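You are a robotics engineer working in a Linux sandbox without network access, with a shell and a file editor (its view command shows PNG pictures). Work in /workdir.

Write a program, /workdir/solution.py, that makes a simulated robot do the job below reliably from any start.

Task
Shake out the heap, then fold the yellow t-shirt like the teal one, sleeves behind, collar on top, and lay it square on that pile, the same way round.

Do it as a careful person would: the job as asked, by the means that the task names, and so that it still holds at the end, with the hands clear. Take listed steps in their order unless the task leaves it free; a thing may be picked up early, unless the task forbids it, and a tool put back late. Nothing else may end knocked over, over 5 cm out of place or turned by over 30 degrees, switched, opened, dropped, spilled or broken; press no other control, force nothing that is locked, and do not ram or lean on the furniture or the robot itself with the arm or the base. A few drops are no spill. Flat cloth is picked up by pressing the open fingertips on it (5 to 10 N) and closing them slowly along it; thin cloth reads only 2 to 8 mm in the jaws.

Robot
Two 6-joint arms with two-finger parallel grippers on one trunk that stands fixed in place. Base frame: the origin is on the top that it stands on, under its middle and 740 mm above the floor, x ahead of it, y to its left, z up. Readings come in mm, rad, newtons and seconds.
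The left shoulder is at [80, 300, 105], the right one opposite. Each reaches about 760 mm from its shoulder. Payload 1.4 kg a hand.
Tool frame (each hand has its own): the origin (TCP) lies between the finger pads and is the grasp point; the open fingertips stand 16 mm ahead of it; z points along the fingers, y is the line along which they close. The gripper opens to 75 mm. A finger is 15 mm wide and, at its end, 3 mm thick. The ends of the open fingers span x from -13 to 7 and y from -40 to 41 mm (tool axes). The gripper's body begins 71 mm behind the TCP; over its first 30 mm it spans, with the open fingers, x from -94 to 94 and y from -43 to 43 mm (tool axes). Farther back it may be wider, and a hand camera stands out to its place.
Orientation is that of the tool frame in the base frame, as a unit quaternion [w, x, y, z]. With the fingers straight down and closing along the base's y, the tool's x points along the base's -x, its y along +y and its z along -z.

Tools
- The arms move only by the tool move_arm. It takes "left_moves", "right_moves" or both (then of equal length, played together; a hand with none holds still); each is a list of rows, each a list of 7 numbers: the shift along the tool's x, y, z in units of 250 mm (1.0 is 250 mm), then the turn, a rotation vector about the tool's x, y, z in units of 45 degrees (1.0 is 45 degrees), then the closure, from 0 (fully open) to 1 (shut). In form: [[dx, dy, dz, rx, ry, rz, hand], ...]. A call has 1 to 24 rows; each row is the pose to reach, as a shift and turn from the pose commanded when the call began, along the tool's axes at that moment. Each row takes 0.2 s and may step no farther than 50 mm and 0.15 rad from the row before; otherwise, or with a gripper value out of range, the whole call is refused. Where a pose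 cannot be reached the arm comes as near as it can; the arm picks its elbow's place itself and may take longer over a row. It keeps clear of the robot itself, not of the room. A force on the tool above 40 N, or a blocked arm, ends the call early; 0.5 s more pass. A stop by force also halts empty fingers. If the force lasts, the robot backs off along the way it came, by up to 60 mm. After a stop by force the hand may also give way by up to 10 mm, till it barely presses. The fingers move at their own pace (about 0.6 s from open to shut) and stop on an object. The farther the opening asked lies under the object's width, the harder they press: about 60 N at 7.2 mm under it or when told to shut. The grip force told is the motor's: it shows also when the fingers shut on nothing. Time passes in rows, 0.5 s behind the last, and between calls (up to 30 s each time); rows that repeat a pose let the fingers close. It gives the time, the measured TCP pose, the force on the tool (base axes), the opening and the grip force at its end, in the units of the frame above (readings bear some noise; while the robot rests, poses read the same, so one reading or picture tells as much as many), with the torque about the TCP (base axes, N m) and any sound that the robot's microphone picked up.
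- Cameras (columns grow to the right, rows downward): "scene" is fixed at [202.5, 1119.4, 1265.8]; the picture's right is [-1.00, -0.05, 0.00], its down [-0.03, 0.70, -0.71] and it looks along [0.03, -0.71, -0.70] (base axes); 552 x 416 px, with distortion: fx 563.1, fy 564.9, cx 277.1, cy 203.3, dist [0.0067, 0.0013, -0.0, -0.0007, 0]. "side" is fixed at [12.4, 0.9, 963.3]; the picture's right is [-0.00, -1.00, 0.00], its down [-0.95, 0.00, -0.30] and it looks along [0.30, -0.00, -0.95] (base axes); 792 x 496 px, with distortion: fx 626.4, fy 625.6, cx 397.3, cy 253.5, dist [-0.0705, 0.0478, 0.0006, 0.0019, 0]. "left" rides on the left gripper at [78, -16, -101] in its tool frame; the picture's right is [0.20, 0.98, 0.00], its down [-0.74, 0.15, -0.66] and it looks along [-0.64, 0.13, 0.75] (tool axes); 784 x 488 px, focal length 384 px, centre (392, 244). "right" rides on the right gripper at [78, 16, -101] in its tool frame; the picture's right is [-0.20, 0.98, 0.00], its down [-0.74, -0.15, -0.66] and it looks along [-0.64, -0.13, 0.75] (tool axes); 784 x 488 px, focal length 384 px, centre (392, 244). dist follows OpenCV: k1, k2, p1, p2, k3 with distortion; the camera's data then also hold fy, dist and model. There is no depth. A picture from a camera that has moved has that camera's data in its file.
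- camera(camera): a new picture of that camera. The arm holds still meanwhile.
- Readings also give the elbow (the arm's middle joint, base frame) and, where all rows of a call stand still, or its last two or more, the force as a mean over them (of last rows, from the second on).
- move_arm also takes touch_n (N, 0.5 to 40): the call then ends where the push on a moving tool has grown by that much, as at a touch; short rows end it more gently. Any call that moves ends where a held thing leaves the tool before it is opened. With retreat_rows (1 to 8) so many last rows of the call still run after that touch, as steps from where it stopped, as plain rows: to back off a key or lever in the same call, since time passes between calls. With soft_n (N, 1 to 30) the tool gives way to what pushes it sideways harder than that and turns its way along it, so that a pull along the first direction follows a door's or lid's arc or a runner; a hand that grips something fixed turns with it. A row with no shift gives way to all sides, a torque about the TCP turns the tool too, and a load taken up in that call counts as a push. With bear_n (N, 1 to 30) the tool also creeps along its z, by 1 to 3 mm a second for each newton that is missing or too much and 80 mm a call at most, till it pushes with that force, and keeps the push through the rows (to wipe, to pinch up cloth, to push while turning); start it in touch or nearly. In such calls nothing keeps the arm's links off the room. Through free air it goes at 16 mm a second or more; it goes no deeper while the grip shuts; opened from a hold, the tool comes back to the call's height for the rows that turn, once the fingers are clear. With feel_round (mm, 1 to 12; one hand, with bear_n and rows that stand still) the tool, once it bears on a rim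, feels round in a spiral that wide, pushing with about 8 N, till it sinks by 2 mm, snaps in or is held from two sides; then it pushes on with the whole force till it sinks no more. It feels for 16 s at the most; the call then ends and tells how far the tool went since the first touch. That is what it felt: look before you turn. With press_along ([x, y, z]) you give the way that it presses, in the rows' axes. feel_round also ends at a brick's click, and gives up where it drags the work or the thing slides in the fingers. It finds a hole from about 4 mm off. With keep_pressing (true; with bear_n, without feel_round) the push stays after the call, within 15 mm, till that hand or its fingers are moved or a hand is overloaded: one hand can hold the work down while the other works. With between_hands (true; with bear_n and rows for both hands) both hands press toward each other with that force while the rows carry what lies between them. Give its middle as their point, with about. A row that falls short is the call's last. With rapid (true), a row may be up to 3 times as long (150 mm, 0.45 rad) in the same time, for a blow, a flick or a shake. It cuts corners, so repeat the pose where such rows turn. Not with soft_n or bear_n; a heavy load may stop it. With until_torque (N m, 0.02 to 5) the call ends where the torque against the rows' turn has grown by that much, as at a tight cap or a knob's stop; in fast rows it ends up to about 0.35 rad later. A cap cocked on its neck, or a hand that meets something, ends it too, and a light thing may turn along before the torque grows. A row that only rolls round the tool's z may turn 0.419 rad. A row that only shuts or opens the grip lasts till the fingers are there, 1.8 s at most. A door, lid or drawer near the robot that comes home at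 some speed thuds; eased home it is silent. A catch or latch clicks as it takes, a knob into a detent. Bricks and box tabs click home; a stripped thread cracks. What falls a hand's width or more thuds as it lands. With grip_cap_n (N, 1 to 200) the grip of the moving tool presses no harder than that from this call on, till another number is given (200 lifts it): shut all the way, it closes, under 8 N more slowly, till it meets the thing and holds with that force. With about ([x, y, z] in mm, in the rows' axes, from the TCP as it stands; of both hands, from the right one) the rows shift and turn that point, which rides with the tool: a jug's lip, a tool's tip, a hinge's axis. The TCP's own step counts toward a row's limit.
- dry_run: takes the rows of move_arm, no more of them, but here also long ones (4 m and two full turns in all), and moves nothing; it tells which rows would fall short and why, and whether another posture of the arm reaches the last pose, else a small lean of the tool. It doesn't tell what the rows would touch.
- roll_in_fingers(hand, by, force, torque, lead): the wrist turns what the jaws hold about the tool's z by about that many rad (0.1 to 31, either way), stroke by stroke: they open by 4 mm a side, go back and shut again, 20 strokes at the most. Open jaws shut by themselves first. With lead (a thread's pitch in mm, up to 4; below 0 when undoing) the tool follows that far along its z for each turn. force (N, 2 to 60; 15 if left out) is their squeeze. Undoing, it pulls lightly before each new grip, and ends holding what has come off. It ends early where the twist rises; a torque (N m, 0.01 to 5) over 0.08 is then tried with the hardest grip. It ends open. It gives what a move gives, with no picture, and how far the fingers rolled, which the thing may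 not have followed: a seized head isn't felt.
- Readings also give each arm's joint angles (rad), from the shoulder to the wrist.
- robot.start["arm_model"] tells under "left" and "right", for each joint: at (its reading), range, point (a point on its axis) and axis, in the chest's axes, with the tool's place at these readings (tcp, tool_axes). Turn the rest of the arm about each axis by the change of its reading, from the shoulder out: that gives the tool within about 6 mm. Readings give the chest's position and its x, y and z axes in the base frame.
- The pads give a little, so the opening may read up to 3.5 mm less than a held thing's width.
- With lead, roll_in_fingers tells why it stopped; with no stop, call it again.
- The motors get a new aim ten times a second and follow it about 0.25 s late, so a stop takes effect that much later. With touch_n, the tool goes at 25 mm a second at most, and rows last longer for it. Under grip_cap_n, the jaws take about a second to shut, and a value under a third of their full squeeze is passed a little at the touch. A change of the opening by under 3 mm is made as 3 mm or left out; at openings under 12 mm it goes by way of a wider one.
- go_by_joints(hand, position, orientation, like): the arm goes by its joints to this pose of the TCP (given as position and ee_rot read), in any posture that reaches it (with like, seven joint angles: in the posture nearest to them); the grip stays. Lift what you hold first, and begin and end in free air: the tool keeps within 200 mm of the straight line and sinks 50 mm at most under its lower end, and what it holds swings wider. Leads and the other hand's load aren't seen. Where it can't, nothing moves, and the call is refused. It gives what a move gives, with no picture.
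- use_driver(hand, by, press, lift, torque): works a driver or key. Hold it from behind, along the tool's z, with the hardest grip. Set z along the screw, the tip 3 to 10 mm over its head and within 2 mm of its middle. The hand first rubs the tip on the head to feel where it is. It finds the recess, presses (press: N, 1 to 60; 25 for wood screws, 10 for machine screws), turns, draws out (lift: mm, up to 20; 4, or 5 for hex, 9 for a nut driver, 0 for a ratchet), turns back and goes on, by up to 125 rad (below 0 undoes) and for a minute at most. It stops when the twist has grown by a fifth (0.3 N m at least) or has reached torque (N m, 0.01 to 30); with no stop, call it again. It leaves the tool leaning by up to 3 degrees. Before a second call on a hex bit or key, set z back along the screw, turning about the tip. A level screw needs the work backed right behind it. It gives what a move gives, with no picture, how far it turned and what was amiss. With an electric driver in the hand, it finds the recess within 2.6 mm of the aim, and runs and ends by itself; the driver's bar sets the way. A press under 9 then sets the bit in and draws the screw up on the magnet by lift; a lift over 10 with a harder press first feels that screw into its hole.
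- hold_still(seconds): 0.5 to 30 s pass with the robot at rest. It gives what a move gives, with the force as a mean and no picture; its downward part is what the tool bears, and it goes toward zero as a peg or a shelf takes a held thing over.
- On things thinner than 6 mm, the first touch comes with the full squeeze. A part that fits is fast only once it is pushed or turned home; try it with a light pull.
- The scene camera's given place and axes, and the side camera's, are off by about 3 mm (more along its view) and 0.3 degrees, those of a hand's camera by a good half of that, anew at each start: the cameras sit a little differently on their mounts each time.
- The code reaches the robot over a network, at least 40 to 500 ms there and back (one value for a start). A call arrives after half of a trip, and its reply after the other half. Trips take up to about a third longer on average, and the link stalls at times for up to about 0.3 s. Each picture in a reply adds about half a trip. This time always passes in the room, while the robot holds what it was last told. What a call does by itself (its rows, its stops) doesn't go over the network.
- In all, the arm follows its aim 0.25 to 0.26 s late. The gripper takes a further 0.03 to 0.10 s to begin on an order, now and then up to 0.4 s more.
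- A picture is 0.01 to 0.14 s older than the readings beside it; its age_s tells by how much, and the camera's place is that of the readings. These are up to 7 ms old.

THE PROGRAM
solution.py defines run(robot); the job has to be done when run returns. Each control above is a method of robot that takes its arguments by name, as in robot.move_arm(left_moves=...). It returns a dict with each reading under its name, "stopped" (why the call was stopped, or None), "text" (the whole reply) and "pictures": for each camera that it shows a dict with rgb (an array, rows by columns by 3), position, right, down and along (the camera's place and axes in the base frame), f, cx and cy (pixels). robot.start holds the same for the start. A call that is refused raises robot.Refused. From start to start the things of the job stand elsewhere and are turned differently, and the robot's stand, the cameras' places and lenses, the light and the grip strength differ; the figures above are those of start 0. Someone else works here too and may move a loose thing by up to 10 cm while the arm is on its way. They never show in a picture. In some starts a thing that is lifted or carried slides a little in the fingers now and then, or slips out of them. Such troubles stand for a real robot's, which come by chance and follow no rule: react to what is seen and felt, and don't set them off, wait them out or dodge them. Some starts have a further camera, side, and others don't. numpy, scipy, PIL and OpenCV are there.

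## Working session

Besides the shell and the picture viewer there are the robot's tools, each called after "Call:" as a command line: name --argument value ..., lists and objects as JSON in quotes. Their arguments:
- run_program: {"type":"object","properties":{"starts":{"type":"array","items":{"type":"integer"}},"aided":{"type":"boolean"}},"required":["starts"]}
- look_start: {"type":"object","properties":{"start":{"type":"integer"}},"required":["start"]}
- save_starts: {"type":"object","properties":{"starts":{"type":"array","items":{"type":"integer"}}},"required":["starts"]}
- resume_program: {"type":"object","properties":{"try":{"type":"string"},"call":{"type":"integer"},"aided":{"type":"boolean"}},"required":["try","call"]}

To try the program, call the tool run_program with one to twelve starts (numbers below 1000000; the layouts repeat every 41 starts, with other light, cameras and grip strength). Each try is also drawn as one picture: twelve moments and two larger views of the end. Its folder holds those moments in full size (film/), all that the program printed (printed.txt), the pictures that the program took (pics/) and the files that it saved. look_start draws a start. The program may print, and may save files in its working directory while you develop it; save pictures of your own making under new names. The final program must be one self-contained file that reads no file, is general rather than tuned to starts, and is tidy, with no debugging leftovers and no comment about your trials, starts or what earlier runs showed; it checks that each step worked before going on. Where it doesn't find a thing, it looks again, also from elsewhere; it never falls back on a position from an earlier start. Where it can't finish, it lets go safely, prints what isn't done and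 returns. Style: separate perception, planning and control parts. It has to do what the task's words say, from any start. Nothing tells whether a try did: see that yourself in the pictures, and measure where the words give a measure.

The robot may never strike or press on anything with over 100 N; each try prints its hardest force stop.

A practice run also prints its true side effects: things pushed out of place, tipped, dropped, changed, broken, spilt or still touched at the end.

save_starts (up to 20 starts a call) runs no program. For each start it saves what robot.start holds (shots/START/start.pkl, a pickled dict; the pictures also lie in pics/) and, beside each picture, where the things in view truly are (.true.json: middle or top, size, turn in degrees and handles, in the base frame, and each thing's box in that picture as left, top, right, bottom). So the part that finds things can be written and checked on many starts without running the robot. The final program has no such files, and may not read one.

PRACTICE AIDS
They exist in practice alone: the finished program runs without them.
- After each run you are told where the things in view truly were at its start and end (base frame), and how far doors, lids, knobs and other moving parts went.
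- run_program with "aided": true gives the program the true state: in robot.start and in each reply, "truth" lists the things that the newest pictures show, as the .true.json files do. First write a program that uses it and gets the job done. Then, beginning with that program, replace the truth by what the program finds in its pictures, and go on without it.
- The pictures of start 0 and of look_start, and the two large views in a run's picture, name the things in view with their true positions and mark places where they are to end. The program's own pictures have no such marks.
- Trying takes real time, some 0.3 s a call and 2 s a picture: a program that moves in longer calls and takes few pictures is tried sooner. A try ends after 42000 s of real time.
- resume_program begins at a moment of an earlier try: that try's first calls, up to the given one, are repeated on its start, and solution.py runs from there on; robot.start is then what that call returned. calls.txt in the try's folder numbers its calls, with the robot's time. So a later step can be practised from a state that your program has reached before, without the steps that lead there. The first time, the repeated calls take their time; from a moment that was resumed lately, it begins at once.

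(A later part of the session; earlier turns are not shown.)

```bash
cd /workdir && cat src/50_job.py dev/hook.py
```

```text
# ----------------------------------------------------------------------------------------------
# The job
# ----------------------------------------------------------------------------------------------

class Job:
    """Looks, chooses the next plan, has it carried out and checks what came of it."""

    ATTEMPTS, SPREADING_STEPS, STROKES = 4, 16, 6
    TEAL_HEIGHT, LAID_HEIGHT = PILE_HEIGHT - 6.0, PILE_HEIGHT + 16.0

    def __init__(self, robot):
        self.body = Body(robot)
        self.hands = Hands(self.body)
        self.spreading, self.folding = Spreading(self.body.arms), Folding(self.body.arms)
        self.stacking, self.shifting = Stacking(self.body.arms), Shifting(self.body.arms)
        self.cameras = [camera for camera in ("side", "scene") if camera in robot.start["pictures"]]
        self.pile = self.home = None
        self.left_to_do = "the yellow t-shirt is not shaken out"

    def do(self):
        for attempt in range(self.ATTEMPTS):
            if self.home is not None:
                self.clear_pile()
            packet = self.fold(*self.spread())
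            if packet is not None and self.stack(packet):
                self.left_to_do = "the pile is not back in its place"
                if not self.return_pile():
                    raise GiveUp("it can't be pushed there")
                return
        raise GiveUp("the attempts are used up")

    def wind_up(self):
        """Let go of everything and leave the pile where it belongs."""
        self.hands.rise(HANDS)
        if self.home is not None:
            self.return_pile()
        self.hands.park()

    # Looking

    def look(self, height=4.0):
        """The yellow shirt on the table."""
        self.hands.park()
        for camera in self.cameras * 2:
            cloth = Cloth([self.body.picture(camera)], is_yellow, height)
            if cloth.found:
                return cloth
        raise GiveUp("the yellow t-shirt is nowhere in view")

    def look_left(self, camera, colour, height):
        """The left arm hides some of the pile's side wherever it is, so two pictures are put together."""
        self.hands.uncover_pile()
        first = self.body.picture(camera)
        self.hands.park()
        return Cloth([first, self.body.picture(camera)], colour, height)

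    def locate_pile(self, colour, height, up=None):
        """The pile as a fixed camera shows its top shirt, or None."""
        boxes = (self.look_left(camera, colour, height).folded_box(up) for camera in self.cameras)
        return next((box for box in boxes if box is not None), None)

    def find_pile(self):
        pile = self.locate_pile(is_teal, self.TEAL_HEIGHT)
        if pile is None:
            pictures = self.hands.survey("left", [(340.0, 400.0), (280.0, 520.0), (200.0, 440.0)])
            pile = Cloth(pictures, is_teal, self.TEAL_HEIGHT).folded_box()
        if pile is None:
            raise GiveUp("the pile is nowhere in view")
        return pile

    # Carrying out a plan

    def take(self, plan, cloth):
        """Pinch as planned, unless the cloth has been moved meanwhile."""
        if not self.hands.hover(plan) or cloth.has_moved(self.body.picture(self.cameras[0])):
            return False
        if self.hands.pinch(plan):
            return True
        self.hands.rise(plan.grasps)
        return False

    def perform(self, plan, cloth):
        if plan is None:
            return False
        done = self.take(plan, cloth)
        if done:
            done = self.hands.follow(plan, plan.path)
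            self.hands.let_go(plan.away)
        self.body.move(plan.retreat)
        return done

    # Shaking out

    def spread(self):
        """Shake the shirt out till it lies ready for folding; gives the cloth and where its pattern lies."""
        self.left_to_do, history = "the yellow t-shirt is not shaken out", []
        for _ in range(self.SPREADING_STEPS):
            cloth = self.look()
            placing = cloth.matcher.fit(Cut.BODY)
            if self.lies_ready(cloth, placing):
                return cloth, placing
            plan = next((plan for plan in self.spreading_plans(cloth, placing, history) if plan is not None), None)
            if plan is None:
                raise GiveUp("the shirt lies out of reach")
            self.perform(plan, cloth)
            history.append(plan.name)
        raise GiveUp("the shirt doesn't come to lie flat")

    @staticmethod
    def lies_ready(cloth, placing):
        offset = placing.origin - Spreading.HEM_PLACE
        return (placing.score > 0.8 and not cloth.shows_print() and abs(heading(placing.up)) < deg(10)
                and -20 < offset[0] < 25 and abs(offset[1]) < 28)

    def spreading_plans(self, cloth, body, history):
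        """The plans that may bring the shirt on, the most promising first."""
        hem, top = cloth.matcher.fit(Cut.HEM), cloth.matcher.fit(Cut.TOP)
        known = body if body.score > 0.8 else top if top.score > 0.72 else None
        sleeves = []
        if known is not None:
            for side in (-1, 1) if cloth.shows_print() else (1, -1):
                outward = unit(known.at(Cut.CUFF_TOP, side) - known.at((380.0, 0.0)))
                sleeves.append(cloth.outermost(known.at((320.0, 235.0), side), outward))
            if sleeves[0][1] < sleeves[1][1] - 100:
                yield self.spreading.drag(cloth, sleeves[0])
        if hem.score > 0.85 and cloth.shows_hem(hem) and history[-3:].count("hem") < 3:
            yield self.spreading.by_hem(cloth, hem)
        if history[-3:].count("ends") < 3:
            ends = sleeves or cloth.ends()
            if np.linalg.norm(ends[0] - ends[1]) > 370:
                yield self.spreading.by_ends(cloth, ends)
        corners = cloth.corners()
        for corner in np.roll(corners, -(history[-1:] == ["drag"]), axis=0):
            yield self.spreading.drag(cloth, corner)

    # Folding

    def fold(self, cloth, placing):
        """Fold both sides in and the hem up; gives the folded shirt's box, or None if it isn't neat."""
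        self.left_to_do = "the yellow t-shirt is not folded"
        for side in (1, -1):
            if not self.perform(self.folding.side(cloth, placing, side), cloth):
                return None
            cloth = self.look()
            placing = cloth.matcher.refine(placing, Cut.BODY.where(lambda u, v: (v < 70) & (side * v < 70)))
        strip = cloth.box(placing.up)
        if not strip.measures(410.0, 192.0, 40.0) or not self.perform(self.folding.half(cloth, strip), cloth):
            return None
        cloth = self.look(12.0)
        packet = cloth.box(strip.up)
        if not packet.measures(210.0, 192.0, 40.0) or not self.perform(self.folding.fetch(packet), cloth):
            return None
        packet = self.look(12.0).box(direction(self.folding.FETCH_HEADING))
        return packet if packet.measures(232.0, 192.0, 35.0) else None

    # Stacking

    def stack(self, packet):
        """Draw the pile within reach and lay the folded shirt on it; tells whether it lies there neatly."""
        self.left_to_do = "the yellow t-shirt is folded but not on the pile"
        self.pile = self.home = self.find_pile()
        self.shift_pile(self.shifting.draw, self.shifting.working_place(self.home), is_teal, self.TEAL_HEIGHT)
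        cloth = self.look(12.0)
        packet = cloth.box(packet.up)
        hold, plan = self.stacking.lift(cloth, packet)
        if not self.take(plan, cloth):
            return False
        self.left_to_do = "the yellow t-shirt doesn't lie neatly on the pile"
        if not (self.hands.follow(plan, plan.path) and self.hands.follow(plan, self.stacking.lay(hold, packet, self.pile))
                and self.body.move(self.stacking.smooth(hold, packet, self.pile))):
            self.hands.rise(HANDS)
        laid = self.look_left(self.cameras[0], is_yellow, self.LAID_HEIGHT)
        return laid.found and laid.shows_print() and max(laid.strays_from(self.pile)) < 24

    def shift_pile(self, stroke, goal, colour, height):
        """Stroke the pile toward the goal, looking each time where it has got to."""
        for _ in range(self.STROKES):
            planned = None if self.pile.is_near(goal, 16.0, deg(10)) else stroke(self.pile, goal)
            if planned is None:
                return
            way, expected = planned
            if not self.body.move(way):
                self.hands.rise(["left"])
                expected = self.pile
            self.pile = self.locate_pile(colour, height, expected.up) or expected

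    def return_pile(self):
        """Push the pile back to where it stood; tells whether it is there."""
        self.shift_pile(self.shifting.push, self.home, is_yellow, self.LAID_HEIGHT)
        return self.pile.is_near(self.home, 42.0, deg(25))

    def clear_pile(self):
        """Take a badly laid shirt off the pile, and put the pile back to make room."""
        for _ in range(3):
            cloth = self.look_left(self.cameras[0], is_yellow, PILE_HEIGHT)
            if not cloth.found or self.pile.distances(cloth.points).min() > 0:
                break
            self.perform(self.spreading.take_off(cloth, self.pile), cloth)
        self.pile = self.find_pile()
        self.shift_pile(self.shifting.draw, self.home, is_teal, self.TEAL_HEIGHT)
        self.home = None


def run(robot):
    job = Job(robot)
    try:
        job.do()
        print("The yellow t-shirt lies folded on the pile.")
    except (GiveUp, robot.Refused) as reason:
        print(f"Not done: {job.left_to_do} ({reason}).")
        with suppress(GiveUp, robot.Refused):
            job.wind_up()

import os, time, json, pickle, sys, traceback
_LOG=open('log.txt','a')
def log(*a):
    print(*[np.round(x,1).tolist() if isinstance(x,np.ndarray) else (round(x,2) if isinstance(x,float) else x) for x in a],file=_LOG,flush=True)
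START=int(''.join(c for c in os.getcwd().split('start')[-1].split('_')[0] if c.isdigit()) or 0)
class Spy:
    def __init__(s,r):
        s._r=r; s.start=r.start; s.Refused=r.Refused; s.n=0; s.truth=None; s.t0=time.time(); s._truth(r.start)
    def _truth(s,out):
        for t in out.get('truth') or []:
            if 'yellow' in t['name']: s.truth=t
    def __getattr__(s,name):
        f=getattr(s._r,name)
        def g(**kw):
            t=time.time()
            try: out=f(**kw)
            except Exception as e:
                log('REFUSED',name,str(e)[:300]); raise
            s.n+=1; s._truth(out)
            if name=='camera':
                T=s.truth or {}
                log(f"#{s.n} t={out.get('time')} cam {kw['camera']} open={T.get('lies_open')} top={T.get('top_z')} own={T.get('own_corners')} neck={T.get('neck')}".replace('.0,',',').replace('.0]',']'))
            elif name!='dry_run':
                hs=[h for h in HANDS if h+'_moves' in kw or kw.get('hand')==h]
                log(f"#{s.n} t={out['time']} real {time.time()-t:.0f} {name} n={len(kw.get(hs[0]+'_moves',[])) if hs else 0}",*[f"| {h[0]} {np.round(out[h+'_position']).astype(int).tolist()} gap {out[h+'_finger_gap']}/{out[h+'_finger_force']:.0f} F {np.round(out[h+'_ft_force']).astype(int).tolist()}" for h in hs],out['stopped'] or '',*[l for l in out['text'].split('\n') if (':' not in l[:60] and not l.startswith('stopped') or 'sound' in l or 'short' in l) and 'joints allow' not in l])
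            return out
        return g
def keep(name,rgb): cv2.imwrite(name+'.png',np.ascontiguousarray(rgb[...,::-1]))
D=np.radians
def _wrap(cls,name,after):
    f=getattr(cls,name)
    def g(self,*a,**k):
        out=f(self,*a,**k); after(self,out,*a); return out
    setattr(cls,name,g)
def _box(b): return None if b is None else f"mid {np.round(b.middle).tolist()} up {np.degrees(heading(b.up)):.0f} L {b.length:.0f} W {b.width:.0f} over {b.overhang:.0f}"
_names={id(Cut.BODY):'BODY',id(Cut.HEM):'HEM',id(Cut.TOP):'TOP',id(Cut.FOLDED):'FOLDED'}
_wrap(Matcher,'fit',lambda s,p,part,*a: log('fit',_names.get(id(part)),p.score,p.origin,round(np.degrees(heading(p.up)))))
_wrap(Cloth,'box',lambda s,b,*a: log('box',_box(b)))
_wrap(Cloth,'folded_box',lambda s,b,*a: log('pile',_box(b)))
_wrap(Cloth,'has_moved',lambda s,m,*a: m and log('MOVED'))
_wrap(Hands,'hover',lambda s,ok,p: log('PLAN',p.name,ok,{h:(np.round(g.pose.position[:2]).tolist(),round(np.degrees(yaw_of(g.pose.axes))),round(np.degrees(np.arccos(min(1,-g.pose.axes[2,2]))))) for h,g in p.grasps.items()}))
_wrap(Hands,'pinch',lambda s,ok,p,*a: log('pinch',ok,[s.body.gap(h) for h in p.grasps]))
_wrap(Hands,'follow',lambda s,ok,p,*a: log('follow',ok,[s.body.gap(h) for h in p.grasps]))
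_look=Job.look
def _logged_look(self,*a):
    c=_look(self,*a); log('LOOK'); return c
Job.look=_logged_look
_run=run
def run(robot):
    try: _run(Spy(robot))
    except Exception: log(traceback.format_exc()); raise
_init=Job.__init__
def _init2(self,robot):
    _init(self,robot)
    if robot.start['time']: self.cameras=['side','scene']
Job.__init__=_init2
def _profile(c,p):
    U=(c.points-p.origin)@p.up; V=(c.points-p.origin)@p.across
    log('profile',p.origin,round(np.degrees(heading(p.up))),[(int(V[abs(U-u)<8].max()),int(V[abs(U-u)<8].min())) for u in (30,130,230,310,380) if (abs(U-u)<8).any()])
_refine=Matcher.refine
def _r(self,placing,part,stiffness=None):
    if stiffness is not None: return _refine(self,placing,part,stiffness)
    p=_refine(self,placing,part); _profile(self.rim,p); return p
Matcher.refine=_r
PICS=set()
_follow=Hands.follow
def _f(self,plan,path):
    if plan.name in PICS and path is plan.path:
        for h in plan.grasps: self.body.picture(h)
    ok=_follow(self,plan,path)
    if plan.name in PICS:
        self.body.picture('scene' if plan.name=='lift' else 'left')
    return ok
Hands.follow=_f

def _teal(job):
    T=getattr(job.body.robot,'_last',[])
    return [(t['name'].split()[1],np.round(t['centre'][:2]).tolist(),round(t['yaw']-90)) for t in T if 'folded' in t['name']]
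_t=Spy._truth
def _tr(s,out):
    _t(s,out)
    if out.get('truth'): s._last=out['truth']
Spy._truth=_tr
_wrap(Job,'look_left',lambda s,c,cam,col,*a: (log('LOOK' if col is is_yellow and cam=='side' else 'PILE'),log('TRUE',_teal(s))))
_wrap(Cloth,'strays_from',lambda s,o,p: (log('STRAYS',*map(float,o)),s.box(p.up)))
for _n in ('draw','push'): _wrap(Shifting,_n,lambda s,w,p,g,_n=_n: log('STROKE',_n,'from',_box(p)[:-20],'to',w and _box(w[1])[:-20],'goal',_box(g)[:-20]))
_wrap(Job,'stack',lambda s,ok,*a: log('RES',ok))
_wrap(Job,'return_pile',lambda s,ok,*a: log('BACK',ok,_box(s.pile),_box(s.home)))
```

```bash
cd /workdir && cat src/15_shirt.py src/20_arms.py
```

```text
# ----------------------------------------------------------------------------------------------
# Perception: outlines and the shirt's pattern
# ----------------------------------------------------------------------------------------------

@dataclass
class Outline:
    """Evenly spaced points of a rim, with their outward normals."""

    points: np.ndarray
    normals: np.ndarray

    @classmethod
    def of_polygon(cls, polygon, spacing=4.0):
        polygon = np.asarray(polygon, float)
        if cv2.contourArea(polygon.astype(np.float32), True) < 0:
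            polygon = polygon[::-1]
        closed = np.vstack([polygon, polygon[:1]])
        way = np.r_[0, np.cumsum(np.linalg.norm(np.diff(closed, axis=0), axis=1))]
        points = np.stack([np.interp(np.arange(0, way[-1], spacing), way, closed[:, k]) for k in range(2)], -1)
        along = np.roll(points, -2, 0) - np.roll(points, 2, 0)
        return cls(points, along[:, ::-1] * [1, -1] / np.maximum(np.linalg.norm(along, axis=1, keepdims=True), 1e-6))

    @classmethod
    def of_half(cls, half):
        """The outline that is made of this half and its mirror image."""
        return cls.of_polygon(np.vstack([half, np.array(half)[::-1] * [1, -1]]))

    @classmethod
    def of_mask(cls, mask):
        contours = cv2.findContours(mask.astype(np.uint8), cv2.RETR_EXTERNAL, cv2.CHAIN_APPROX_NONE)[0]
        cells = max(contours, key=len)[:, 0, ::-1].astype(float)
        return cls.of_polygon(Map.points(ndimage.gaussian_filter1d(cells, 1.5, axis=0, mode="wrap")))

    def where(self, test):
        """The part whose two coordinates pass the test."""
        chosen = test(*self.points.T)
        return Outline(self.points[chosen], self.normals[chosen])


class Cut:
    """The flat shirt's pattern: u runs from the hem's middle to the collar, v to the left."""

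    HALF_WIDTH, LENGTH, HEM_SEAM = 160.0, 436.0, 15.0
    FOLDED_LENGTH, FOLDED_WIDTH = 229.0, 189.0
    HEM_CORNER, ARMPIT, SHOULDER = (0.0, HALF_WIDTH), (257.0, HALF_WIDTH), (401.0, 134.0)
    CUFF_LOW, CUFF_TOP = (247.0, 199.0), (331.0, 248.0)
    NECK = [(429.0, 60.0), (LENGTH, 52.0), (426.0, 37.0)]
    WHOLE = Outline.of_half([HEM_CORNER, ARMPIT, CUFF_LOW, CUFF_TOP, (368.0, 198.0), SHOULDER, *NECK])
    HEM = WHOLE.where(lambda u, v: u < 130)
    TOP = WHOLE.where(lambda u, v: u > 240)
    BODY = WHOLE.where(lambda u, v: (u < 235) | (np.abs(v) < 140))
    FOLDED = Outline.of_half([(LENGTH - FOLDED_LENGTH, FOLDED_WIDTH / 2), (414.0, FOLDED_WIDTH / 2), *NECK])


@dataclass
class Placing:
    """Where the pattern lies: a point (u, v) of it is at origin + axes @ (u, v)."""

    origin: np.ndarray
    axes: np.ndarray
    score: float = 0.0

    def at(self, point, side=1):
        return self.origin + (np.asarray(point, float) * [1, side]) @ self.axes.T

    @property
    def up(self):
        return unit(self.axes[:, 0])

    @property
    def across(self):
        return left_of(self.up)


class Matcher:
    """Fits parts of the pattern to a rim."""

    NORMAL_WEIGHT = 14.0

    def __init__(self, rim):
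        self.rim = rim
        self.tree = cKDTree(np.c_[rim.points, self.NORMAL_WEIGHT * rim.normals])

    def fit(self, part, stiffness=3.0, up=None):
        """The best place for the part, its collar pointing about along `up` if that is given."""
        angles = deg(np.arange(0, 360, 6)) if up is None else heading(up) + deg(np.arange(-24, 25, 6))
        fits = [self.refine(guess, part, stiffness) for guess in self._guesses(part, angles)]
        return max(fits, key=lambda placing: placing.score, default=Placing(np.zeros(2), np.eye(2)))

    def _guesses(self, part, angles, cell=12.0, count=8):
        """Pairs of rim points that face the same way vote for where the pattern lies."""
        points, normals = part.points[::2], part.normals[::2]
        middle, found = points.mean(0), []
        for angle in angles:
            turn = np.array([direction(angle), left_of(direction(angle))]).T
            ours, theirs = np.nonzero(normals @ turn.T @ self.rim.normals.T > 0.94)
            if len(ours) == 0:
                continue
            cells = np.round((self.rim.points[theirs] - (points[ours] - middle) @ turn.T) / cell).astype(int)
            low = cells.min(0)
            votes = np.zeros(np.ptp(cells, axis=0) + 1)
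            np.add.at(votes, tuple((cells - low).T), 1)
            votes = ndimage.gaussian_filter(votes, 0.7, mode="constant")
            best = np.unravel_index(np.argmax(votes), votes.shape)
            found.append(Placing((best + low) * cell - turn @ middle, turn, votes[best]))
        return sorted(found, key=lambda placing: -placing.score)[:count]

    def misses(self, placing, part):
        """For each point of the part: how far off the rim is, and which point of it is nearest."""
        return self.tree.query(np.c_[placing.at(part.points), self.NORMAL_WEIGHT * part.normals @ placing.axes.T])

    def refine(self, placing, part, stiffness=3.0):
        """Slide, turn and slightly shear the pattern till the part lies on the rim."""
        middle = part.points.mean(0)
        spread = (part.points - middle) / 100.0
        values = np.r_[placing.at(middle), 100.0 * placing.axes.ravel()]
        rigid = np.vstack([0.3 * np.eye(6), stiffness * np.array([[0, 0, 1, 0, 0, -1], [0, 0, 0, 1, 1, 0]]) / 2 ** 0.5])
        for reach in (20, 20, 14, 14, 10, 10, 7, 7):
            misses, nearest = self.misses(placing, part)
            normals, targets = self.rim.normals[nearest], self.rim.points[nearest]
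            weights = 1 / (1 + (misses / reach) ** 4)
            terms = np.c_[normals, normals[:, :1] * spread, normals[:, 1:] * spread] * weights[:, None]
            cos, sin = unit([values[2] + values[5], values[4] - values[3]])
            scale = stiffness * np.array([0, 0, cos, -sin, sin, cos]) / 2 ** 0.5
            values = np.linalg.lstsq(
                np.vstack([terms, rigid, scale]),
                np.r_[np.sum(normals * targets, 1) * weights, 0.3 * values, 0, 0, 100.0 * stiffness * 2 ** 0.5],
                rcond=None)[0]
            axes = values[2:].reshape(2, 2) / 100.0
            placing = Placing(values[:2] - axes @ middle, axes)
        return replace(placing, score=float(np.mean(self.misses(placing, part)[0] < 9.0)))


@dataclass
class Box:
    """The rectangle of a folded shirt; `up` points to its collar."""

    middle: np.ndarray
    up: np.ndarray
    length: float
    width: float
    overhang: float = 0.0

    @property
    def across(self):
        return left_of(self.up)

    def at(self, along, across=0.0):
        return self.middle + along * self.up + across * self.across

    def distances(self, points):
        """How far the points lie outside the rectangle; negative within it."""
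        local = np.abs((points - self.middle) @ np.array([self.up, self.across]).T)
        return (local - [self.length / 2, self.width / 2]).max(-1)

    def measures(self, length, width, tolerance):
        """Whether it has about this size, with nothing sticking far out."""
        return max(abs(self.length - length), abs(self.width - width), self.overhang) < tolerance

    def is_near(self, other, distance, angle):
        return np.linalg.norm(self.middle - other.middle) < distance and self.up @ other.up > np.cos(angle)

    def offsets(self, other):
        """How far the middles of this box's four edges lie from the other's, across those edges."""
        shift = self.middle - other.middle
        return np.array([shift @ axis + sign * (ours - theirs) / 2 for sign in (1, -1) for axis, ours, theirs in
                         ((other.up, self.length, other.length), (other.across, self.width, other.width))])


# ----------------------------------------------------------------------------------------------
# Perception: the cloth on the table
# ----------------------------------------------------------------------------------------------

class Cloth:
    """A shirt of one colour as one or more pictures show it, taken to lie at one height."""

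    LEAST_AREA = 4000.0

    def __init__(self, pictures, colour, height):
        self.colour, self.height = colour, height
        views = [Map.draw(picture, height) for picture in pictures]
        self.rgb = views[-1][0]
        self.seen = np.any([seen for _, seen in views], axis=0)
        coloured = np.any([colour(rgb) & seen for rgb, seen in views], axis=0)
        self.mask = ndimage.binary_fill_holes(largest_part(ndimage.binary_opening(coloured, iterations=2)))
        self.points = Map.points(np.argwhere(self.mask))
        self.area = len(self.points) * Map.CELL ** 2

    @property
    def found(self):
        return self.area > self.LEAST_AREA

    @cached_property
    def rim(self):
        """The outline, without the stretches where the pictures end."""
        inside = ndimage.binary_erosion(self.seen, iterations=4, border_value=1)
        return Outline.of_mask(self.mask).where(lambda x, y: Map.read(inside, np.c_[x, y]) > 0.5)

    @cached_property
    def matcher(self):
        return Matcher(self.rim)

    def has_moved(self, picture):
        """Whether a later picture shows this cloth where it was not; hidden parts don't count."""
        rgb, seen = Map.draw(picture, self.height)
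        away = ndimage.distance_transform_edt(~self.mask) * Map.CELL
        fresh = self.colour(rgb) & seen & (away > 10) & (away < 110) & (Map.grid()[..., 0] < TABLE_END)
        return ndimage.binary_opening(fresh, iterations=2).sum() * Map.CELL ** 2 > 600

    def covers(self, points):
        return Map.read(self.mask, points) > 0.5

    def shows_print(self):
        return (is_blue(self.rgb) & self.mask).sum() * Map.CELL ** 2 > 700

    def shows_hem(self, placing):
        """Whether the hem's seam runs along the pattern's hem; a folded edge has none."""
        v, u = np.meshgrid(np.linspace(-125, 125, 50), np.arange(Cut.HEM_SEAM - 8, Cut.HEM_SEAM + 20, 1.0))
        lines = dark_lines(self.rgb)
        near, plain = (Map.read(lines, placing.at(np.dstack([u + shift, v]))).reshape(len(u), 10, 5).mean(2).max(0)
                       for shift in (0, 50))
        return np.mean(near > 1.8 * np.median(plain)) > 0.75

    def inward(self, point, radius=35.0):
        """The way into the cloth from a point of its rim."""
        distances = np.linalg.norm(self.points - point, axis=1)
        return unit(self.points[distances < distances.min() + radius].mean(0) - point)

    def edge(self, near, inward):
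        """Where a line through a place near the rim enters the cloth."""
        probe = near + np.arange(-40.0, 60.0)[:, None] * inward
        return probe[np.argmax(self.covers(probe))]

    def outermost(self, near, outward, radius=50.0):
        """Of the rim's points near a place, the one that lies farthest out."""
        distances = np.linalg.norm(self.rim.points - near, axis=1)
        points = self.rim.points[distances < distances.min() + radius]
        return points[np.argmax(points @ outward)]

    def corners(self):
        """The rim's corners, the sharpest first."""
        fill = Map.read(ndimage.gaussian_filter(self.mask.astype(np.float32), 22.0 / Map.CELL), self.rim.points)
        corners = []
        for point in self.rim.points[np.argsort(fill)][:len(fill) // 2]:
            if all(np.linalg.norm(point - other) > 70 for other in corners):
                corners.append(point)
        return corners

    def ends(self):
        """The two points that lie farthest apart."""
        gaps = np.linalg.norm(self.rim.points[:, None] - self.rim.points, axis=-1)
        return self.rim.points[list(np.unravel_index(np.argmax(gaps), gaps.shape))]

    def box(self, up):
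        """The rectangle round the cloth whose length runs about along `up`."""
        for reach in (0.5, 0.3):
            angles = wrap(4 * (np.arctan2(*self.rim.normals.T[::-1]) - heading(up))) / 4
            up = direction(heading(up) + np.median(angles[np.abs(angles) < reach]))
        edges, overhangs = [], []
        for outward, share in ((up, 95), (-up, 70), (left_of(up), 70), (-left_of(up), 70)):
            reaches = self.rim.points @ outward
            facing = (self.rim.normals @ outward > 0.7) & (reaches > np.median(self.points @ outward))
            edges.append(np.percentile(reaches[facing], share) if facing.any() else reaches.max())
            overhangs.append(reaches.max() - edges[-1])
        middle = (up * (edges[0] - edges[1]) + left_of(up) * (edges[2] - edges[3])) / 2
        return Box(middle, up, edges[0] + edges[1], edges[2] + edges[3], max(overhangs))

    def folded_box(self, up=None):
        """The rectangle of a folded shirt, its collar found by the neck's notch; None if too little of one shows."""
        if not self.found:
            return None
        placing = self.matcher.fit(Cut.FOLDED, 12.0, up)
        in_view = np.mean(Map.read(self.seen, placing.at(Cut.FOLDED.points)) > 0.5)
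        if in_view < 0.55 or placing.score < 0.4 * in_view:
            return None
        middle = placing.at((Cut.LENGTH - Cut.FOLDED_LENGTH / 2, 0))
        return Box(middle, placing.up, Cut.FOLDED_LENGTH, Cut.FOLDED_WIDTH)

    def strays_from(self, pile):
        """How far the rim gets from the outline of a folded shirt that lies there: outward, and inward."""
        local = (self.rim.points - pile.middle) @ np.array([pile.up, pile.across]).T
        local[:, 0] += Cut.LENGTH - Cut.FOLDED_LENGTH / 2
        outline = Cut.FOLDED.points.astype(np.float32)
        inside = [cv2.pointPolygonTest(outline, (float(u), float(v)), True) for u, v in local]
        return -min(inside), max(inside)


# ----------------------------------------------------------------------------------------------
# Planning: the arms' kinematics
# ----------------------------------------------------------------------------------------------

OPEN, SHUT = 0.0, 1.0
FULL_GAP = 75.0
TIP_AHEAD = 16.0


def grip_for(gap):
    return float(np.clip(1 - gap / FULL_GAP, OPEN, SHUT))


def tool_axes(yaw, lean=0.0, toward=None):
    """Fingers down and closing across `yaw`; then their tips lean toward a heading (`yaw` if none)."""
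    hinge = -left_of(direction(yaw if toward is None else toward))
    return turned(Rotation.from_euler("ZY", [yaw, np.pi]).as_matrix(), lean * at_height(hinge, 0.0))


def fingertip_drop(axes, gap):
    """How far the lowest corner of the fingertips lies under the TCP."""
    return float(np.abs(axes[2, :2]) @ [8.0, gap / 2] - TIP_AHEAD * axes[2, 2])


def yaw_of(axes):
    """The yaw that the tool has once it is stood upright."""
    hinge = np.cross(axes[:, 2], [0.0, 0.0, -1.0])
    upright = turned(axes, unit(hinge) * np.arctan2(np.linalg.norm(hinge), -axes[2, 2]))
    return heading(-upright[:, 0])


def turn_between(a, b):
    """The rotation vector that takes the axes a to the axes b, in the base frame."""
    return Rotation.from_matrix(b @ a.T).as_rotvec()


def turned(axes, rotvec):
    return Rotation.from_rotvec(rotvec).as_matrix() @ axes


@dataclass
class Pose:
    position: np.ndarray
    axes: np.ndarray
    grip: float = OPEN

    def moved(self, shift):
        return replace(self, position=self.position + np.asarray(shift, float))


@dataclass
class Grasp:
    """A pose on the surface under the cloth, the way into the cloth, the yaw, and the yaw that would suit best."""

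    pose: Pose
    inward: np.ndarray
    yaw: float = 0.0
    ideal_yaw: float = 0.0


@dataclass
class Waypoint:
    """Poses for one hand or both, and how to get there: in rows of `step` mm, or in so many rows."""

    poses: dict
    step: float = 48.0
    rows: int = 0
    swing: bool = False
    rapid: bool = False


class Arm:
    """The kinematics of one arm, from the model that the robot gives."""

    JOINTS = [0, 1, 3, 4, 5, 6]
    LIMIT_MARGIN = np.array([0.1, 0.1, 0.1, 0.05, 0.3, 0.06])
    STRAIGHTEST_ELBOW = 0.62
    WIDEST_ROLL = deg(112)

    def __init__(self, model, chest):
        self.rest = np.array(model["at"])[self.JOINTS]
        limits = np.array(model["range"])[self.JOINTS]
        self.low, self.high = limits[:, 0] + self.LIMIT_MARGIN, limits[:, 1] - self.LIMIT_MARGIN
        self.low[2] = self.STRAIGHTEST_ELBOW
        self.points = np.array(model["point"])[self.JOINTS] + chest
        self.axes = np.array([unit(a) for a in np.array(model["axis"])[self.JOINTS]])
        self.cross = [np.cross(np.eye(3), a) for a in self.axes]
        self.tcp = np.array(model["tcp"]) + chest
        self.tool = Rotation.from_matrix(np.array(model["tool_axes"]).T).as_matrix()
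        self.foot = self.points[0, :2]

    def forward(self, joints):
        """The TCP, the tool's axes, and a point and the axis of each joint."""
        rot, shift, points, axes = np.eye(3), np.zeros(3), [], []
        for point, axis, k, angle in zip(self.points, self.axes, self.cross, joints - self.rest):
            points.append(rot @ point + shift)
            axes.append(rot @ axis)
            step = np.eye(3) + np.sin(angle) * k + (1 - np.cos(angle)) * k @ k
            shift = shift + rot @ (point - step @ point)
            rot = rot @ step
        return rot @ self.tcp + shift, rot @ self.tool, np.array(points), np.array(axes)

    def nearest(self, pose, seed=None):
        """The reachable pose nearest to this one; the position counts before the turn.

        Gives its joints, the pose, and by how much (mm, rad) it falls short.
        """
        joints, weight = np.clip(self._seed(pose) if seed is None else seed, self.low, self.high), 20.0
        for _ in range(40):
            tcp, tool, points, axes = self.forward(joints)
            error = np.r_[pose.position - tcp, weight * turn_between(tool, pose.axes)]
            jacobian = np.r_[np.cross(axes, tcp - points).T, weight * axes.T]
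            free = np.ones(6, bool)
            while True:
                j = jacobian * free
                step = np.linalg.solve(j.T @ j + 40 * np.eye(6), j.T @ error)
                blocked = free & (((joints <= self.low) & (step < 0)) | ((joints >= self.high) & (step > 0)))
                if not blocked.any():
                    break
                free &= ~blocked
            size = np.abs(step).max()
            if size < 1e-3:
                break
            joints = np.clip(joints + step * min(1.0, 0.3 / size), self.low, self.high)
        short = np.linalg.norm(error[:3]), np.linalg.norm(error[3:]) / weight
        if short[0] > 1.0 or short[1] > 0.005:
            pose = Pose(tcp if short[0] > 1.0 else pose.position, tool, pose.grip)
        return joints, pose, short

    def _seed(self, pose):
        """A posture with the arm swung toward the pose and the hand rolled toward it."""
        seed = self.rest.copy()
        bearing = self.bearing(pose.position)
        seed[0] += self.axes[0, 2] * bearing
        seed[5] += self.axes[5, 2] * wrap(yaw_of(pose.axes) - bearing)
        return seed

    def bearing(self, point):
        return heading(np.asarray(point[:2]) - self.foot)

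    def distance(self, point):
        return float(np.linalg.norm(np.asarray(point[:2]) - self.foot))

    def pressing_depth(self, point):
        """How far under a surface the soft arm has to aim to press on it with 5 to 10 N."""
        return 3.0 + 0.028 * self.distance(point)

    def reaches(self, pose):
        shift, turn = self.nearest(pose)[2]
        return shift < 1.5 and turn < 0.02

    def stance(self, position, yaw, grip=SHUT, least_lean=0.0):
        """The most upright pose there: the tool leans outward when far or high, inward near the arm's foot."""
        bearing = self.bearing(position)
        yaw = bearing + np.clip(yaw - bearing, -self.WIDEST_ROLL, self.WIDEST_ROLL)
        least = least_lean - 28.0 * np.clip((175.0 - self.distance(position)) / 70.0, 0.0, 1.0)
        for lean in np.arange(least, 101.0, 5.0):
            pose = Pose(np.array(position, float), tool_axes(yaw, deg(lean), bearing), grip)
            if self.reaches(pose):
                break
        return pose

    def grasp(self, point, inward, later=(), tilt=0.0, floor=0.0):
        """The best way to pinch at a point with jaws that close along `inward`, or None.

        The hand tilts by up to `tilt`, so that the outer finger is the lower one and gets under the cloth's edge.
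        `later` holds the (place, turn) pairs that the hand has to get to afterwards.
        """
        bearing, line, options = self.bearing(point), heading(left_of(inward)), []
        for ideal in (bearing + wrap(line - bearing), bearing + wrap(line + np.pi - bearing)):
            twist = max([0.0] + [abs(ideal + turn - self.bearing(place)) - self.WIDEST_ROLL for place, turn in later])
            for skew, lean, slope in product(deg(np.arange(-60, 61, 7.5)), deg([0, 10, 20, 28, 35]),
                                             np.arange(tilt, -0.01, -deg(6))):
                roll = ideal + skew - bearing
                camera_on_foot = self.distance(point) < 175 and abs(roll) < deg(45)
                if abs(roll) <= self.WIDEST_ROLL and not camera_on_foot:
                    cost = abs(skew) + 0.5 * lean + 0.1 * abs(roll) + 0.7 * twist + 1.5 * (tilt - slope)
                    options.append((cost, ideal + skew, lean * np.sign(np.cos(roll)), slope, ideal))
        for _, yaw, lean, slope, ideal in sorted(options)[:400]:
            hinge = direction(yaw) * np.sign(left_of(direction(yaw)) @ inward)
            pose = Pose(at_height(point, floor), turned(tool_axes(yaw, lean), slope * at_height(hinge, 0.0)))
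            if all(self.reaches(pose.moved([0, 0, z])) for z in (40, 10)):
                return Grasp(pose, inward, yaw, ideal)
        return None
```

```bash
cd /workdir && cat src/30_plans.py
```

```text
# ----------------------------------------------------------------------------------------------
# Planning: what the hands do with the cloth
# ----------------------------------------------------------------------------------------------

@dataclass
class Plan:
    """Pinch with jaws that open by `bite`, follow the path, and draw off by the shifts in `away`.

    While the jaws close, the hands move into the cloth by `draw`; half the bite keeps the inner finger still.
    """

    name: str
    grasps: dict
    path: list
    away: dict
    bite: float = 44.0
    draw: float = 0.0
    least_gap: float = 1.0
    hover: float = 120.0
    approach: list = field(default_factory=list)
    retreat: list = field(default_factory=list)


@dataclass
class Hold:
    """How the hands hold the folded shirt: how far from its fold, and how far each from its middle."""

    length: float
    across: dict

    @property
    def clear_height(self):
        return PILE_HEIGHT + TIP_AHEAD + self.length + 36.0


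def arc(start, end, part, end_height, rise):
    """A point on the bow along which an edge is folded over."""
    angle, way = np.pi * part, np.subtract(end, start)
    height = 26.0 + part * (end_height - 26.0) + rise * np.linalg.norm(way) / 2 * np.sin(angle)
    return at_height(start + way * (1 - np.cos(angle)) / 2, height)


class Spreading:
    """Plans that take the shirt from any state toward lying flat, face down, its collar away from the robot."""

    HEM_PLACE = np.array([135.0, 0.0])

    def __init__(self, arms):
        self.arms = arms

    def drag(self, cloth, corner):
        """Lift the shirt by one corner so that it drops open, and draw it out toward the left."""
        inward = cloth.inward(corner)
        point = corner + 15.0 * inward
        hand = "right" if point[1] < 40 else "left"
        start, end = {"right": ((450.0, -340.0), (320.0, 120.0)), "left": ((330.0, -250.0), (320.0, 120.0))}[hand]
        arm, turn = self.arms[hand], wrap(-2 * heading(left_of(inward))) / 2
        grasp = arm.grasp(point, inward, [(end, turn)])
        if grasp is None:
            return None

        def at(place, height, part):
            place = at_height(place, height)
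            return Waypoint({hand: arm.stance(place, grasp.yaw + part * (grasp.ideal_yaw + turn - grasp.yaw))})

        along = np.subtract(end, start)
        path = [at((point + start) / 2, 250, 0), at(start, 490, 0.2), at(start + 0.12 * along, 380, 0.3),
                at(start + 0.7 * along, 90, 0.8), at(end, 28, 1)]
        return Plan("drag", {hand: grasp}, path, {hand: 28.0 * unit(along)}, bite=38.0)

    def take_off(self, cloth, pile):
        """Lift the shirt off the pile, high enough to trail nowhere, and put it down on the free side of the table."""
        arm = self.arms["left"]
        depth = Map.read(ndimage.distance_transform_edt(cloth.mask), cloth.points) * Map.CELL
        beyond = pile.distances(cloth.points)
        merit = np.minimum(depth, 40.0) - 100.0 * (np.abs(beyond) < 35.0) - 0.05 * np.linalg.norm(cloth.points - cloth.points.mean(0), axis=1)
        best = np.argmax(merit)
        point = cloth.points[best]
        grasp = arm.grasp(point, direction(arm.bearing(point) + np.pi / 2), floor=PILE_HEIGHT * (beyond[best] < 0))
        if grasp is None:
            return None
        places = [at_height(point, 150.0), (390.0, 200.0, 420.0), (350.0, -150.0, 400.0), (330.0, -170.0, 70.0)]
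        path = [Waypoint({"left": arm.stance(place, arm.bearing(place))}) for place in places]
        return Plan("take off", {"left": grasp}, path, {"left": (0.0, 0.0)}, bite=50.0)

    def by_ends(self, cloth, ends):
        """Shake the shirt by two ends, such as the sleeves."""
        left, right = sorted(ends, key=lambda point: -point[1])
        width = min(np.linalg.norm(left - right) - 38.0, 435.0)
        inward = {"left": cloth.inward(left), "right": cloth.inward(right)}
        return self._hang("ends", {"left": left, "right": right}, inward, width, 350.0, (192.0, -38.0), shake=True)

    def by_hem(self, cloth, placing):
        """Hang the shirt by the corners of its hem."""
        corners, inward = {}, {}
        for hand, side in zip(HANDS, sorted((1, -1), key=lambda side: -side * placing.across[1])):
            inward[hand] = unit(placing.up - side * placing.across)
            corners[hand] = cloth.outermost(placing.at(Cut.HEM_CORNER, side), -inward[hand], 30.0)
        return self._hang("hem", corners, inward, 296.0, Cut.LENGTH, self.HEM_PLACE + [24.0, 0.0], shake=False)

    def _hang(self, name, corners, inward, width, length, end, shake):
        """Lift the shirt taut between the hands, take it out over the table's edge and draw it back to `end`."""
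        points = {hand: corners[hand] + 14.0 * inward[hand] for hand in HANDS}
        between = points["left"] - points["right"]
        if unit(between)[1] < 0.4:
            return None
        turns_over = (inward["left"] + inward["right"]) @ left_of(between) > 0
        grasps, yaws = {}, {}
        for hand, side in SIDE.items():
            slant = wrap(2 * (heading(inward[hand]) + np.pi / 2 - heading(between))) / 2
            line, y = heading(between) + slant, end[1] + side * width / 2
            turns = np.pi / 2 - line + np.array([0.0, -slant if turns_over else slant])
            later = [((450.0, y), turns[0]), ((end[0], y), turns[1])]
            grasps[hand] = self.arms[hand].grasp(points[hand], inward[hand], later)
            if grasps[hand] is None:
                return None
            yaws[hand] = grasps[hand].ideal_yaw + turns

        def at(x, z, part=0.0, apart=width, level=False, **pace):
            poses = {}
            for hand, side in SIDE.items():
                arm, place = self.arms[hand], np.array([x, end[1] + side * apart / 2, z])
                poses[hand] = arm.stance(place, np.dot((1 - part, part), yaws[hand]), least_lean=88.0 * level)
            return Waypoint(poses, **pace)

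        top, first_x = length + 35.0, np.clip((points["left"][0] + points["right"][0]) / 2 - 80.0, 300.0, 400.0)
        path = [at(first_x, 260, apart=min(width, np.linalg.norm(between)) - 10), at(420, top, level=True)]
        if shake:
            path += [at(420 + x, top + z, level=True, rows=1, rapid=True)
                     for x, z in ((50, -60), (-50, 20), (50, -60), (-50, 20), (0, 0))]
        beyond = TABLE_END + 45.0
        path += [at(beyond, top - 30), at(beyond, 170), at(480, 80, 0.3), at(300, 45, 0.7), at(end[0], 26, 1)]
        away = {hand: (0.0, side * 24.0) if shake else (-20.0, side * 16.0) for hand, side in SIDE.items()}
        return Plan(name, grasps, path, away, bite=42.0)


class Folding:
    """Plans that fold the flat shirt, which lies face down with its collar away from the robot."""

    FOLD_LINE = {"near": 86.0, "far": 92.0}
    SLACK = {"near": 16.0, "far": 26.0}
    TILT, NEAR_YAW, END_YAW = 8.0, 64.0, -35.0
    HEM_SHORT, HALF_INSET = 82.0, 7.0
    FETCH_PLACE, FETCH_HEADING = np.array([172.0, 45.0]), deg(-10)

    def __init__(self, arms):
        self.arms = arms

    def side(self, cloth, placing, side):
        """Fold one side in: its own arm takes it by the sleeve, the other one reaches over to the hem's corner."""
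        far, near = HANDS[::side]
        bite, outward, up = 46.0, side * placing.across, heading(placing.up)
        inward = {near: direction(up + side * deg(self.NEAR_YAW - 90)), far: direction(up - side * deg(125))}
        corner = cloth.outermost(placing.at(Cut.HEM_CORNER, side), outward - placing.up, 30.0)
        edges = {near: corner - 6.0 * outward, far: self._sleeve_edge(cloth, placing, side)}
        starts, ends = {}, {}
        for hand, role, u in ((near, "near", 25.0), (far, "far", 350.0)):
            starts[hand] = edges[hand] + (bite - 10.0) * inward[hand]
            flap = (starts[hand] - placing.at((u, 0.0))) @ outward - self.FOLD_LINE[role]
            ends[hand] = starts[hand] - (2 * flap - self.SLACK[role]) * outward
        points = {h: starts[h] - bite / 2 * inward[h] for h in HANDS}
        grasp = self.arms[far].grasp(points[far], inward[far], [(ends[far], side * deg(65))], deg(self.TILT))
        if grasp is None:
            return None

        def near_pose(position, part):
            """The wrist leans back, away from the other arm."""
            yaw, toward = deg(np.dot((1 - part, part), ((self.NEAR_YAW, self.NEAR_YAW), (self.END_YAW, 80.0))))
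            return Pose(position, tool_axes(up + side * yaw, deg(28), up + side * toward), SHUT)

        path = [Waypoint({near: near_pose(arc(starts[near], ends[near], part, 32.0, 0.8), part),
                          far: self.arms[far].stance(arc(starts[far], ends[far], part, 34.0, 0.8),
                                                     grasp.yaw + part * side * deg(65))})
                for part in np.linspace(0.1, 1.0, 10)]
        grasps = {far: grasp, near: Grasp(near_pose(at_height(points[near], 0.0), 0.0), inward[near])}
        waiting = Pose(np.array([200.0, -side * 50.0, 130.0]), tool_axes(side * deg(45), deg(25)), grip_for(40.0))
        clear = self.arms[far].stance(at_height(starts[far] + 50.0 * outward, 130.0), up, grip_for(40.0))
        aside = [Waypoint({near: waiting, far: clear}, swing=True)]
        return Plan("side", grasps, path, {h: -28.0 * outward for h in HANDS}, bite, bite / 2, hover=70.0,
                    approach=aside, retreat=aside)

    @staticmethod
    def _sleeve_edge(cloth, placing, side):
        """A point of the top edge, as far out as the sleeve lies spread."""
        shoulder, cuff = placing.at(Cut.SHOULDER, side), placing.at(Cut.CUFF_TOP, side)
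        along = unit(cuff - shoulder)
        inward = side * left_of(along)
        reach = next((d for d in (75.0, 60.0, 45.0, 30.0) if cloth.covers(shoulder + (d + 8) * along + 14 * inward)[0]), 0)
        return cloth.edge(shoulder + reach * along, inward)

    def _side_by_side(self, hand, position, up, grip=SHUT):
        """A pose for hands that work close together: the wrists lean apart, and back as far as the reach asks."""
        axes = tool_axes(heading(up) - SIDE[hand] * deg(102), deg(28), heading(up) - SIDE[hand] * np.pi / 2)
        for lean in np.arange(0.0, 60.0, 5.0):
            pose = Pose(position, turned(axes, -deg(lean) * at_height(left_of(up), 0.0)), grip)
            if self.arms[hand].reaches(pose):
                break
        return pose

    def half(self, cloth, strip):
        """Fold the hem up to the shoulders, holding it taut by both ends."""
        bite, starts, ends, grasps = 46.0, {}, {}, {}
        for hand, side in SIDE.items():
            hem = cloth.edge(strip.at(-strip.length / 2, side * (strip.width / 2 - 22.0)), strip.up)
            rim = cloth.edge(hem + 22.0 * strip.up + side * 22.0 * strip.across, -side * strip.across)
            starts[hand] = rim + (bite - 34.0) * strip.up - side * self.HALF_INSET * strip.across
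            pose = self._side_by_side(hand, at_height(starts[hand] - bite / 2 * strip.up, 0.0), strip.up)
            grasps[hand] = Grasp(pose, strip.up)
        span = (starts["left"] - starts["right"]) @ strip.across + 10.0
        for hand, side in SIDE.items():
            ends[hand] = strip.at(Cut.LENGTH - strip.length / 2 - self.HEM_SHORT, side * span / 2)

        def at(hand, part):
            place = arc(starts[hand], ends[hand], part, 42.0, 0.7)
            place[:2] += strip.across * ((ends[hand] - place[:2]) @ strip.across) * min(4 * part, 1.0)
            return self._side_by_side(hand, place, strip.up)

        path = [Waypoint({h: at(h, part) for h in HANDS}) for part in np.linspace(0.0, 1.0, 15)[1:]]
        above = [Waypoint({h: self._side_by_side(h, at_height(strip.at(x, SIDE[h] * 120.0), 130.0), strip.up, 0.5)
                           for h in HANDS}, swing=True) for x in (-strip.length / 2 + 60.0, strip.length / 2 - 80.0)]
        return Plan("half", grasps, path, {h: 28.0 * strip.up for h in HANDS}, bite, bite / 2, hover=80.0,
                    approach=above[:1], retreat=above[1:])

    def fetch(self, packet):
        """Draw the folded shirt by its closed end to where both hands can take its shoulders."""
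        arm, bite, tab = self.arms["left"], 46.0, 30.0
        start = packet.at(tab - packet.length / 2)
        grasp = arm.grasp(start - bite / 2 * packet.up, packet.up, tilt=deg(12))
        if grasp is None:
            return None
        end, up = self.FETCH_PLACE + tab * direction(self.FETCH_HEADING), direction(self.FETCH_HEADING)
        yaw = grasp.ideal_yaw + wrap(self.FETCH_HEADING - heading(packet.up))
        path = [Waypoint({"left": arm.stance(at_height(place, height), yaw)}, step=30.0)
                for place, height in ((end + 80.0 * up, 32.0), (end, 26.0))]
        return Plan("fetch", {"left": grasp}, path, {"left": -30.0 * up}, bite, bite / 2, least_gap=2.0, hover=80.0)


class Stacking:
    """Plans that carry the folded shirt by its shoulders and turn it over onto the pile."""

    BITE, TAB, TILT = 72.0, 60.0, deg(11)

    def __init__(self, arms):
        self.arms = arms

    @staticmethod
    def _carrying(hand, position, up, tilt=0.0):
        """A pose at a shoulder of the folded shirt: the wrists lean apart, and tilt to lower the outer finger."""
        axes = tool_axes(heading(up) + np.pi / 2, deg(28), heading(up) - SIDE[hand] * np.pi / 2)
        return Pose(position, turned(axes, tilt * at_height(left_of(up), 0.0)), SHUT)

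    def _held(self, hold, foot, up, along, height, tilt=0.0, **pace):
        """Both hands at the shirt's shoulders, `along` from the place of its fold and `height` up."""
        places = {hand: at_height(foot + along * up + hold.across[hand] * left_of(up), height) for hand in HANDS}
        return Waypoint({hand: self._carrying(hand, place, up, tilt) for hand, place in places.items()}, **pace)

    def lift(self, cloth, packet):
        """Take the folded shirt by both shoulders and lift it till it hangs clear of the pile's height."""
        foot, starts, grasps = packet.at(-packet.length / 2), {}, {}
        for hand, side in SIDE.items():
            top = cloth.edge(packet.at(packet.length / 2 - 15.0, side * (packet.width / 2 - 20.0)), -packet.up)
            starts[hand] = top - self.TAB * packet.up
            point = at_height(starts[hand] + self.BITE / 2 * packet.up, 0.0)
            grasps[hand] = Grasp(self._carrying(hand, point, packet.up, self.TILT), -packet.up)
        hold = Hold(np.mean([(start - foot) @ packet.up for start in starts.values()]),
                    {hand: (starts[hand] - foot) @ packet.across + side * 3.0 for hand, side in SIDE.items()})
        bow = [(hold.length * np.cos(angle), 26.0 + hold.length * np.sin(angle)) for angle in deg([15, 35, 55, 72])]
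        path = [self._held(hold, foot, packet.up, *place, step=30.0) for place in bow + [(70.0, hold.clear_height)]]
        above = {hand: self._carrying(hand, at_height(packet.at(packet.length / 2, side * 120.0), 130.0), packet.up)
                 for hand, side in SIDE.items()}
        return hold, Plan("lift", grasps, path, {hand: 28.0 * packet.up for hand in HANDS}, self.BITE, self.BITE / 2,
                          least_gap=2.0, hover=80.0, approach=[Waypoint(above, swing=True)])

    def lay(self, hold, packet, pile):
        """Waypoints that set the hanging fold on the pile's closed end and lay the shirt down, collar on top."""
        up, foot, tip, length = -pile.up, self._foot(packet, pile), PILE_HEIGHT + TIP_AHEAD, hold.length
        start = packet.at(70.0 - packet.length / 2)
        way = [self._held(hold, (start + foot) / 2, unit(up + packet.up), 0.0, hold.clear_height, step=30.0)]
        for along, height, pace in ((0, hold.clear_height, {"step": 30.0}), (0, hold.clear_height, {"rows": 2}),
                                    (4, tip + length + 4, {"step": 14.0}),
                                    (0.25 * length, tip + 0.92 * length, {"step": 18.0}),
                                    (0.72 * length, tip + 0.52 * length, {"step": 22.0}),
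                                    (length - 4.0, tip + 22, {"step": 16.0})):
            way.append(self._held(hold, foot, up, -along, height, **pace))
        return way

    def smooth(self, hold, packet, pile):
        """Waypoints that let go and stroke the pinched edge flat with the outer fingers."""
        way = []
        for sweep, height, gap, rows in ((0, 20, 18, 2), (4, 20, 44, 2), (40, 16, 44, 3), (64, 13, 34, 2), (64, 90, 34, 3)):
            along = hold.length - 7.0 + sweep + gap / 2
            held = self._held(hold, self._foot(packet, pile), -pile.up, -along, PILE_HEIGHT + height + 18.0, deg(10))
            poses = {}
            for hand, pose in held.poses.items():
                axes = self.arms[hand].nearest(pose)[1].axes
                place = at_height(pose.position, PILE_HEIGHT + height + fingertip_drop(axes, gap))
                poses[hand] = Pose(place, axes, grip_for(gap))
            way.append(Waypoint(poses, rows=rows))
        return way

    @staticmethod
    def _foot(packet, pile):
        """Where the fold has to come down."""
        return pile.at(-packet.length / 2 + 4.0, -4.0)


class Shifting:
    """Strokes of the left hand's open fingertips that bring the pile within both hands' reach, and back again.

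    Each gives its waypoints and the place where the pile should then be, or None if there is no such stroke.
    """

    WIDEST_SLANT, TIGHTEST_BEND, GYRATION = deg(20), 140.0, 80.0

    def __init__(self, arms):
        self.arm = arms["left"]

    @staticmethod
    def working_place(pile):
        """The nearest place where both hands can lay a shirt on the pile."""
        return replace(pile, middle=np.clip(pile.middle, (295.0, 255.0), (335.0, 265.0)),
                       up=-direction(np.clip(heading(-pile.up), deg(-10), deg(4))))

    def draw(self, pile, goal):
        """Press on the middle of the pile and take it along."""
        turn = np.clip(wrap(heading(goal.up) - heading(pile.up)), -deg(60), deg(60))

        def at(part, height=None, **pace):
            place = pile.middle + part * (goal.middle - pile.middle)
            height = -1.8 * self.arm.pressing_depth(place) if height is None else height
            yaw = self.arm.bearing((pile.middle + goal.middle) / 2) + (part - 0.5) * turn
            return Waypoint({"left": Pose(at_height(place, PILE_HEIGHT + TIP_AHEAD + height), tool_axes(yaw))}, **pace)

        way = [at(0, 80, swing=True), at(0, 14), at(0, rows=3), at(0)]
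        way += [at(part, step=20.0) for part in (0.25, 0.5, 0.75, 1, 1, 1)] + [at(1, 80, rows=4)]
        return way, replace(goal, up=direction(heading(pile.up) + turn))

    def push(self, pile, goal):
        """Push low against the bottom shirt, from the right or from ahead, so that what lies on top isn't touched.

        A long way is gone straight, and the turn is left for its last stretch.
        """
        way = goal.middle - pile.middle
        if np.linalg.norm(way) > 120:
            return self._arc(pile, unit(way) * min(np.linalg.norm(way) - 70.0, 130.0), heading(left_of(way)))
        return self._arc(pile, way, heading(goal.up))

    def _arc(self, pile, way, end_heading):
        most = np.linalg.norm(way) / self.TIGHTEST_BEND
        turn = np.clip(wrap(end_heading - heading(pile.up)), -most, most)
        inward, depth, room = max((-pile.across, pile.width / 2, 44.0), (pile.up, pile.length / 2, 34.0),
                                  key=lambda face: face[0] @ direction(heading(way) - turn / 2))
        slant = np.clip(wrap(heading(way) - heading(inward) - turn / 2), -self.WIDEST_SLANT, self.WIDEST_SLANT)
        length = way @ direction(heading(inward) + slant + turn / 2)
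        if length < 12:
            return None
        aside = np.clip(-(self.GYRATION ** 2 * turn / length + depth * np.sin(slant)) / np.cos(slant), -room, room)
        places, touches = [pile], [(pile.middle - (depth + 30.0) * inward + aside * left_of(inward), inward)]
        for part in np.linspace(0.0, 1.0, 2 + int(length / 30.0)):
            facing = direction(heading(inward) + part * turn)
            middle = pile.middle + part * length * direction(heading(inward) + slant + part * turn / 2)
            places.append(replace(pile, middle=middle, up=direction(heading(pile.up) + part * turn)))
            touches.append((middle - depth * facing + aside * left_of(facing), facing))
        poses = max((list(takewhile(self.arm.reaches, (self._pushing(*touch, backward) for touch in touches)))
                     for backward in (True, False)), key=len)
        if len(poses) < 3:
            return None
        off = poses[-1].moved(at_height(-22.0 * touches[len(poses) - 1][1], 4.0))
        way = [Waypoint({"left": poses[0].moved([0, 0, 115])}, swing=True)]
        way += [Waypoint({"left": pose}, step=22.0) for pose in poses + [poses[-1], off]]
        return way + [Waypoint({"left": off.moved([0, 0, 115])})], places[len(poses) - 1]

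    @staticmethod
    def _pushing(touch, facing, backward, lean=deg(32)):
        """The pose whose fingertips touch there side by side; the hand may push with either of its sides."""
        axes = tool_axes(heading(-facing if backward else facing), lean, heading(facing))
        ahead = TIP_AHEAD * np.sin(lean) + 8.0 * np.cos(lean)
        return Pose(at_height(touch - ahead * facing, 6.0 + fingertip_drop(axes, FULL_GAP)), axes)
```

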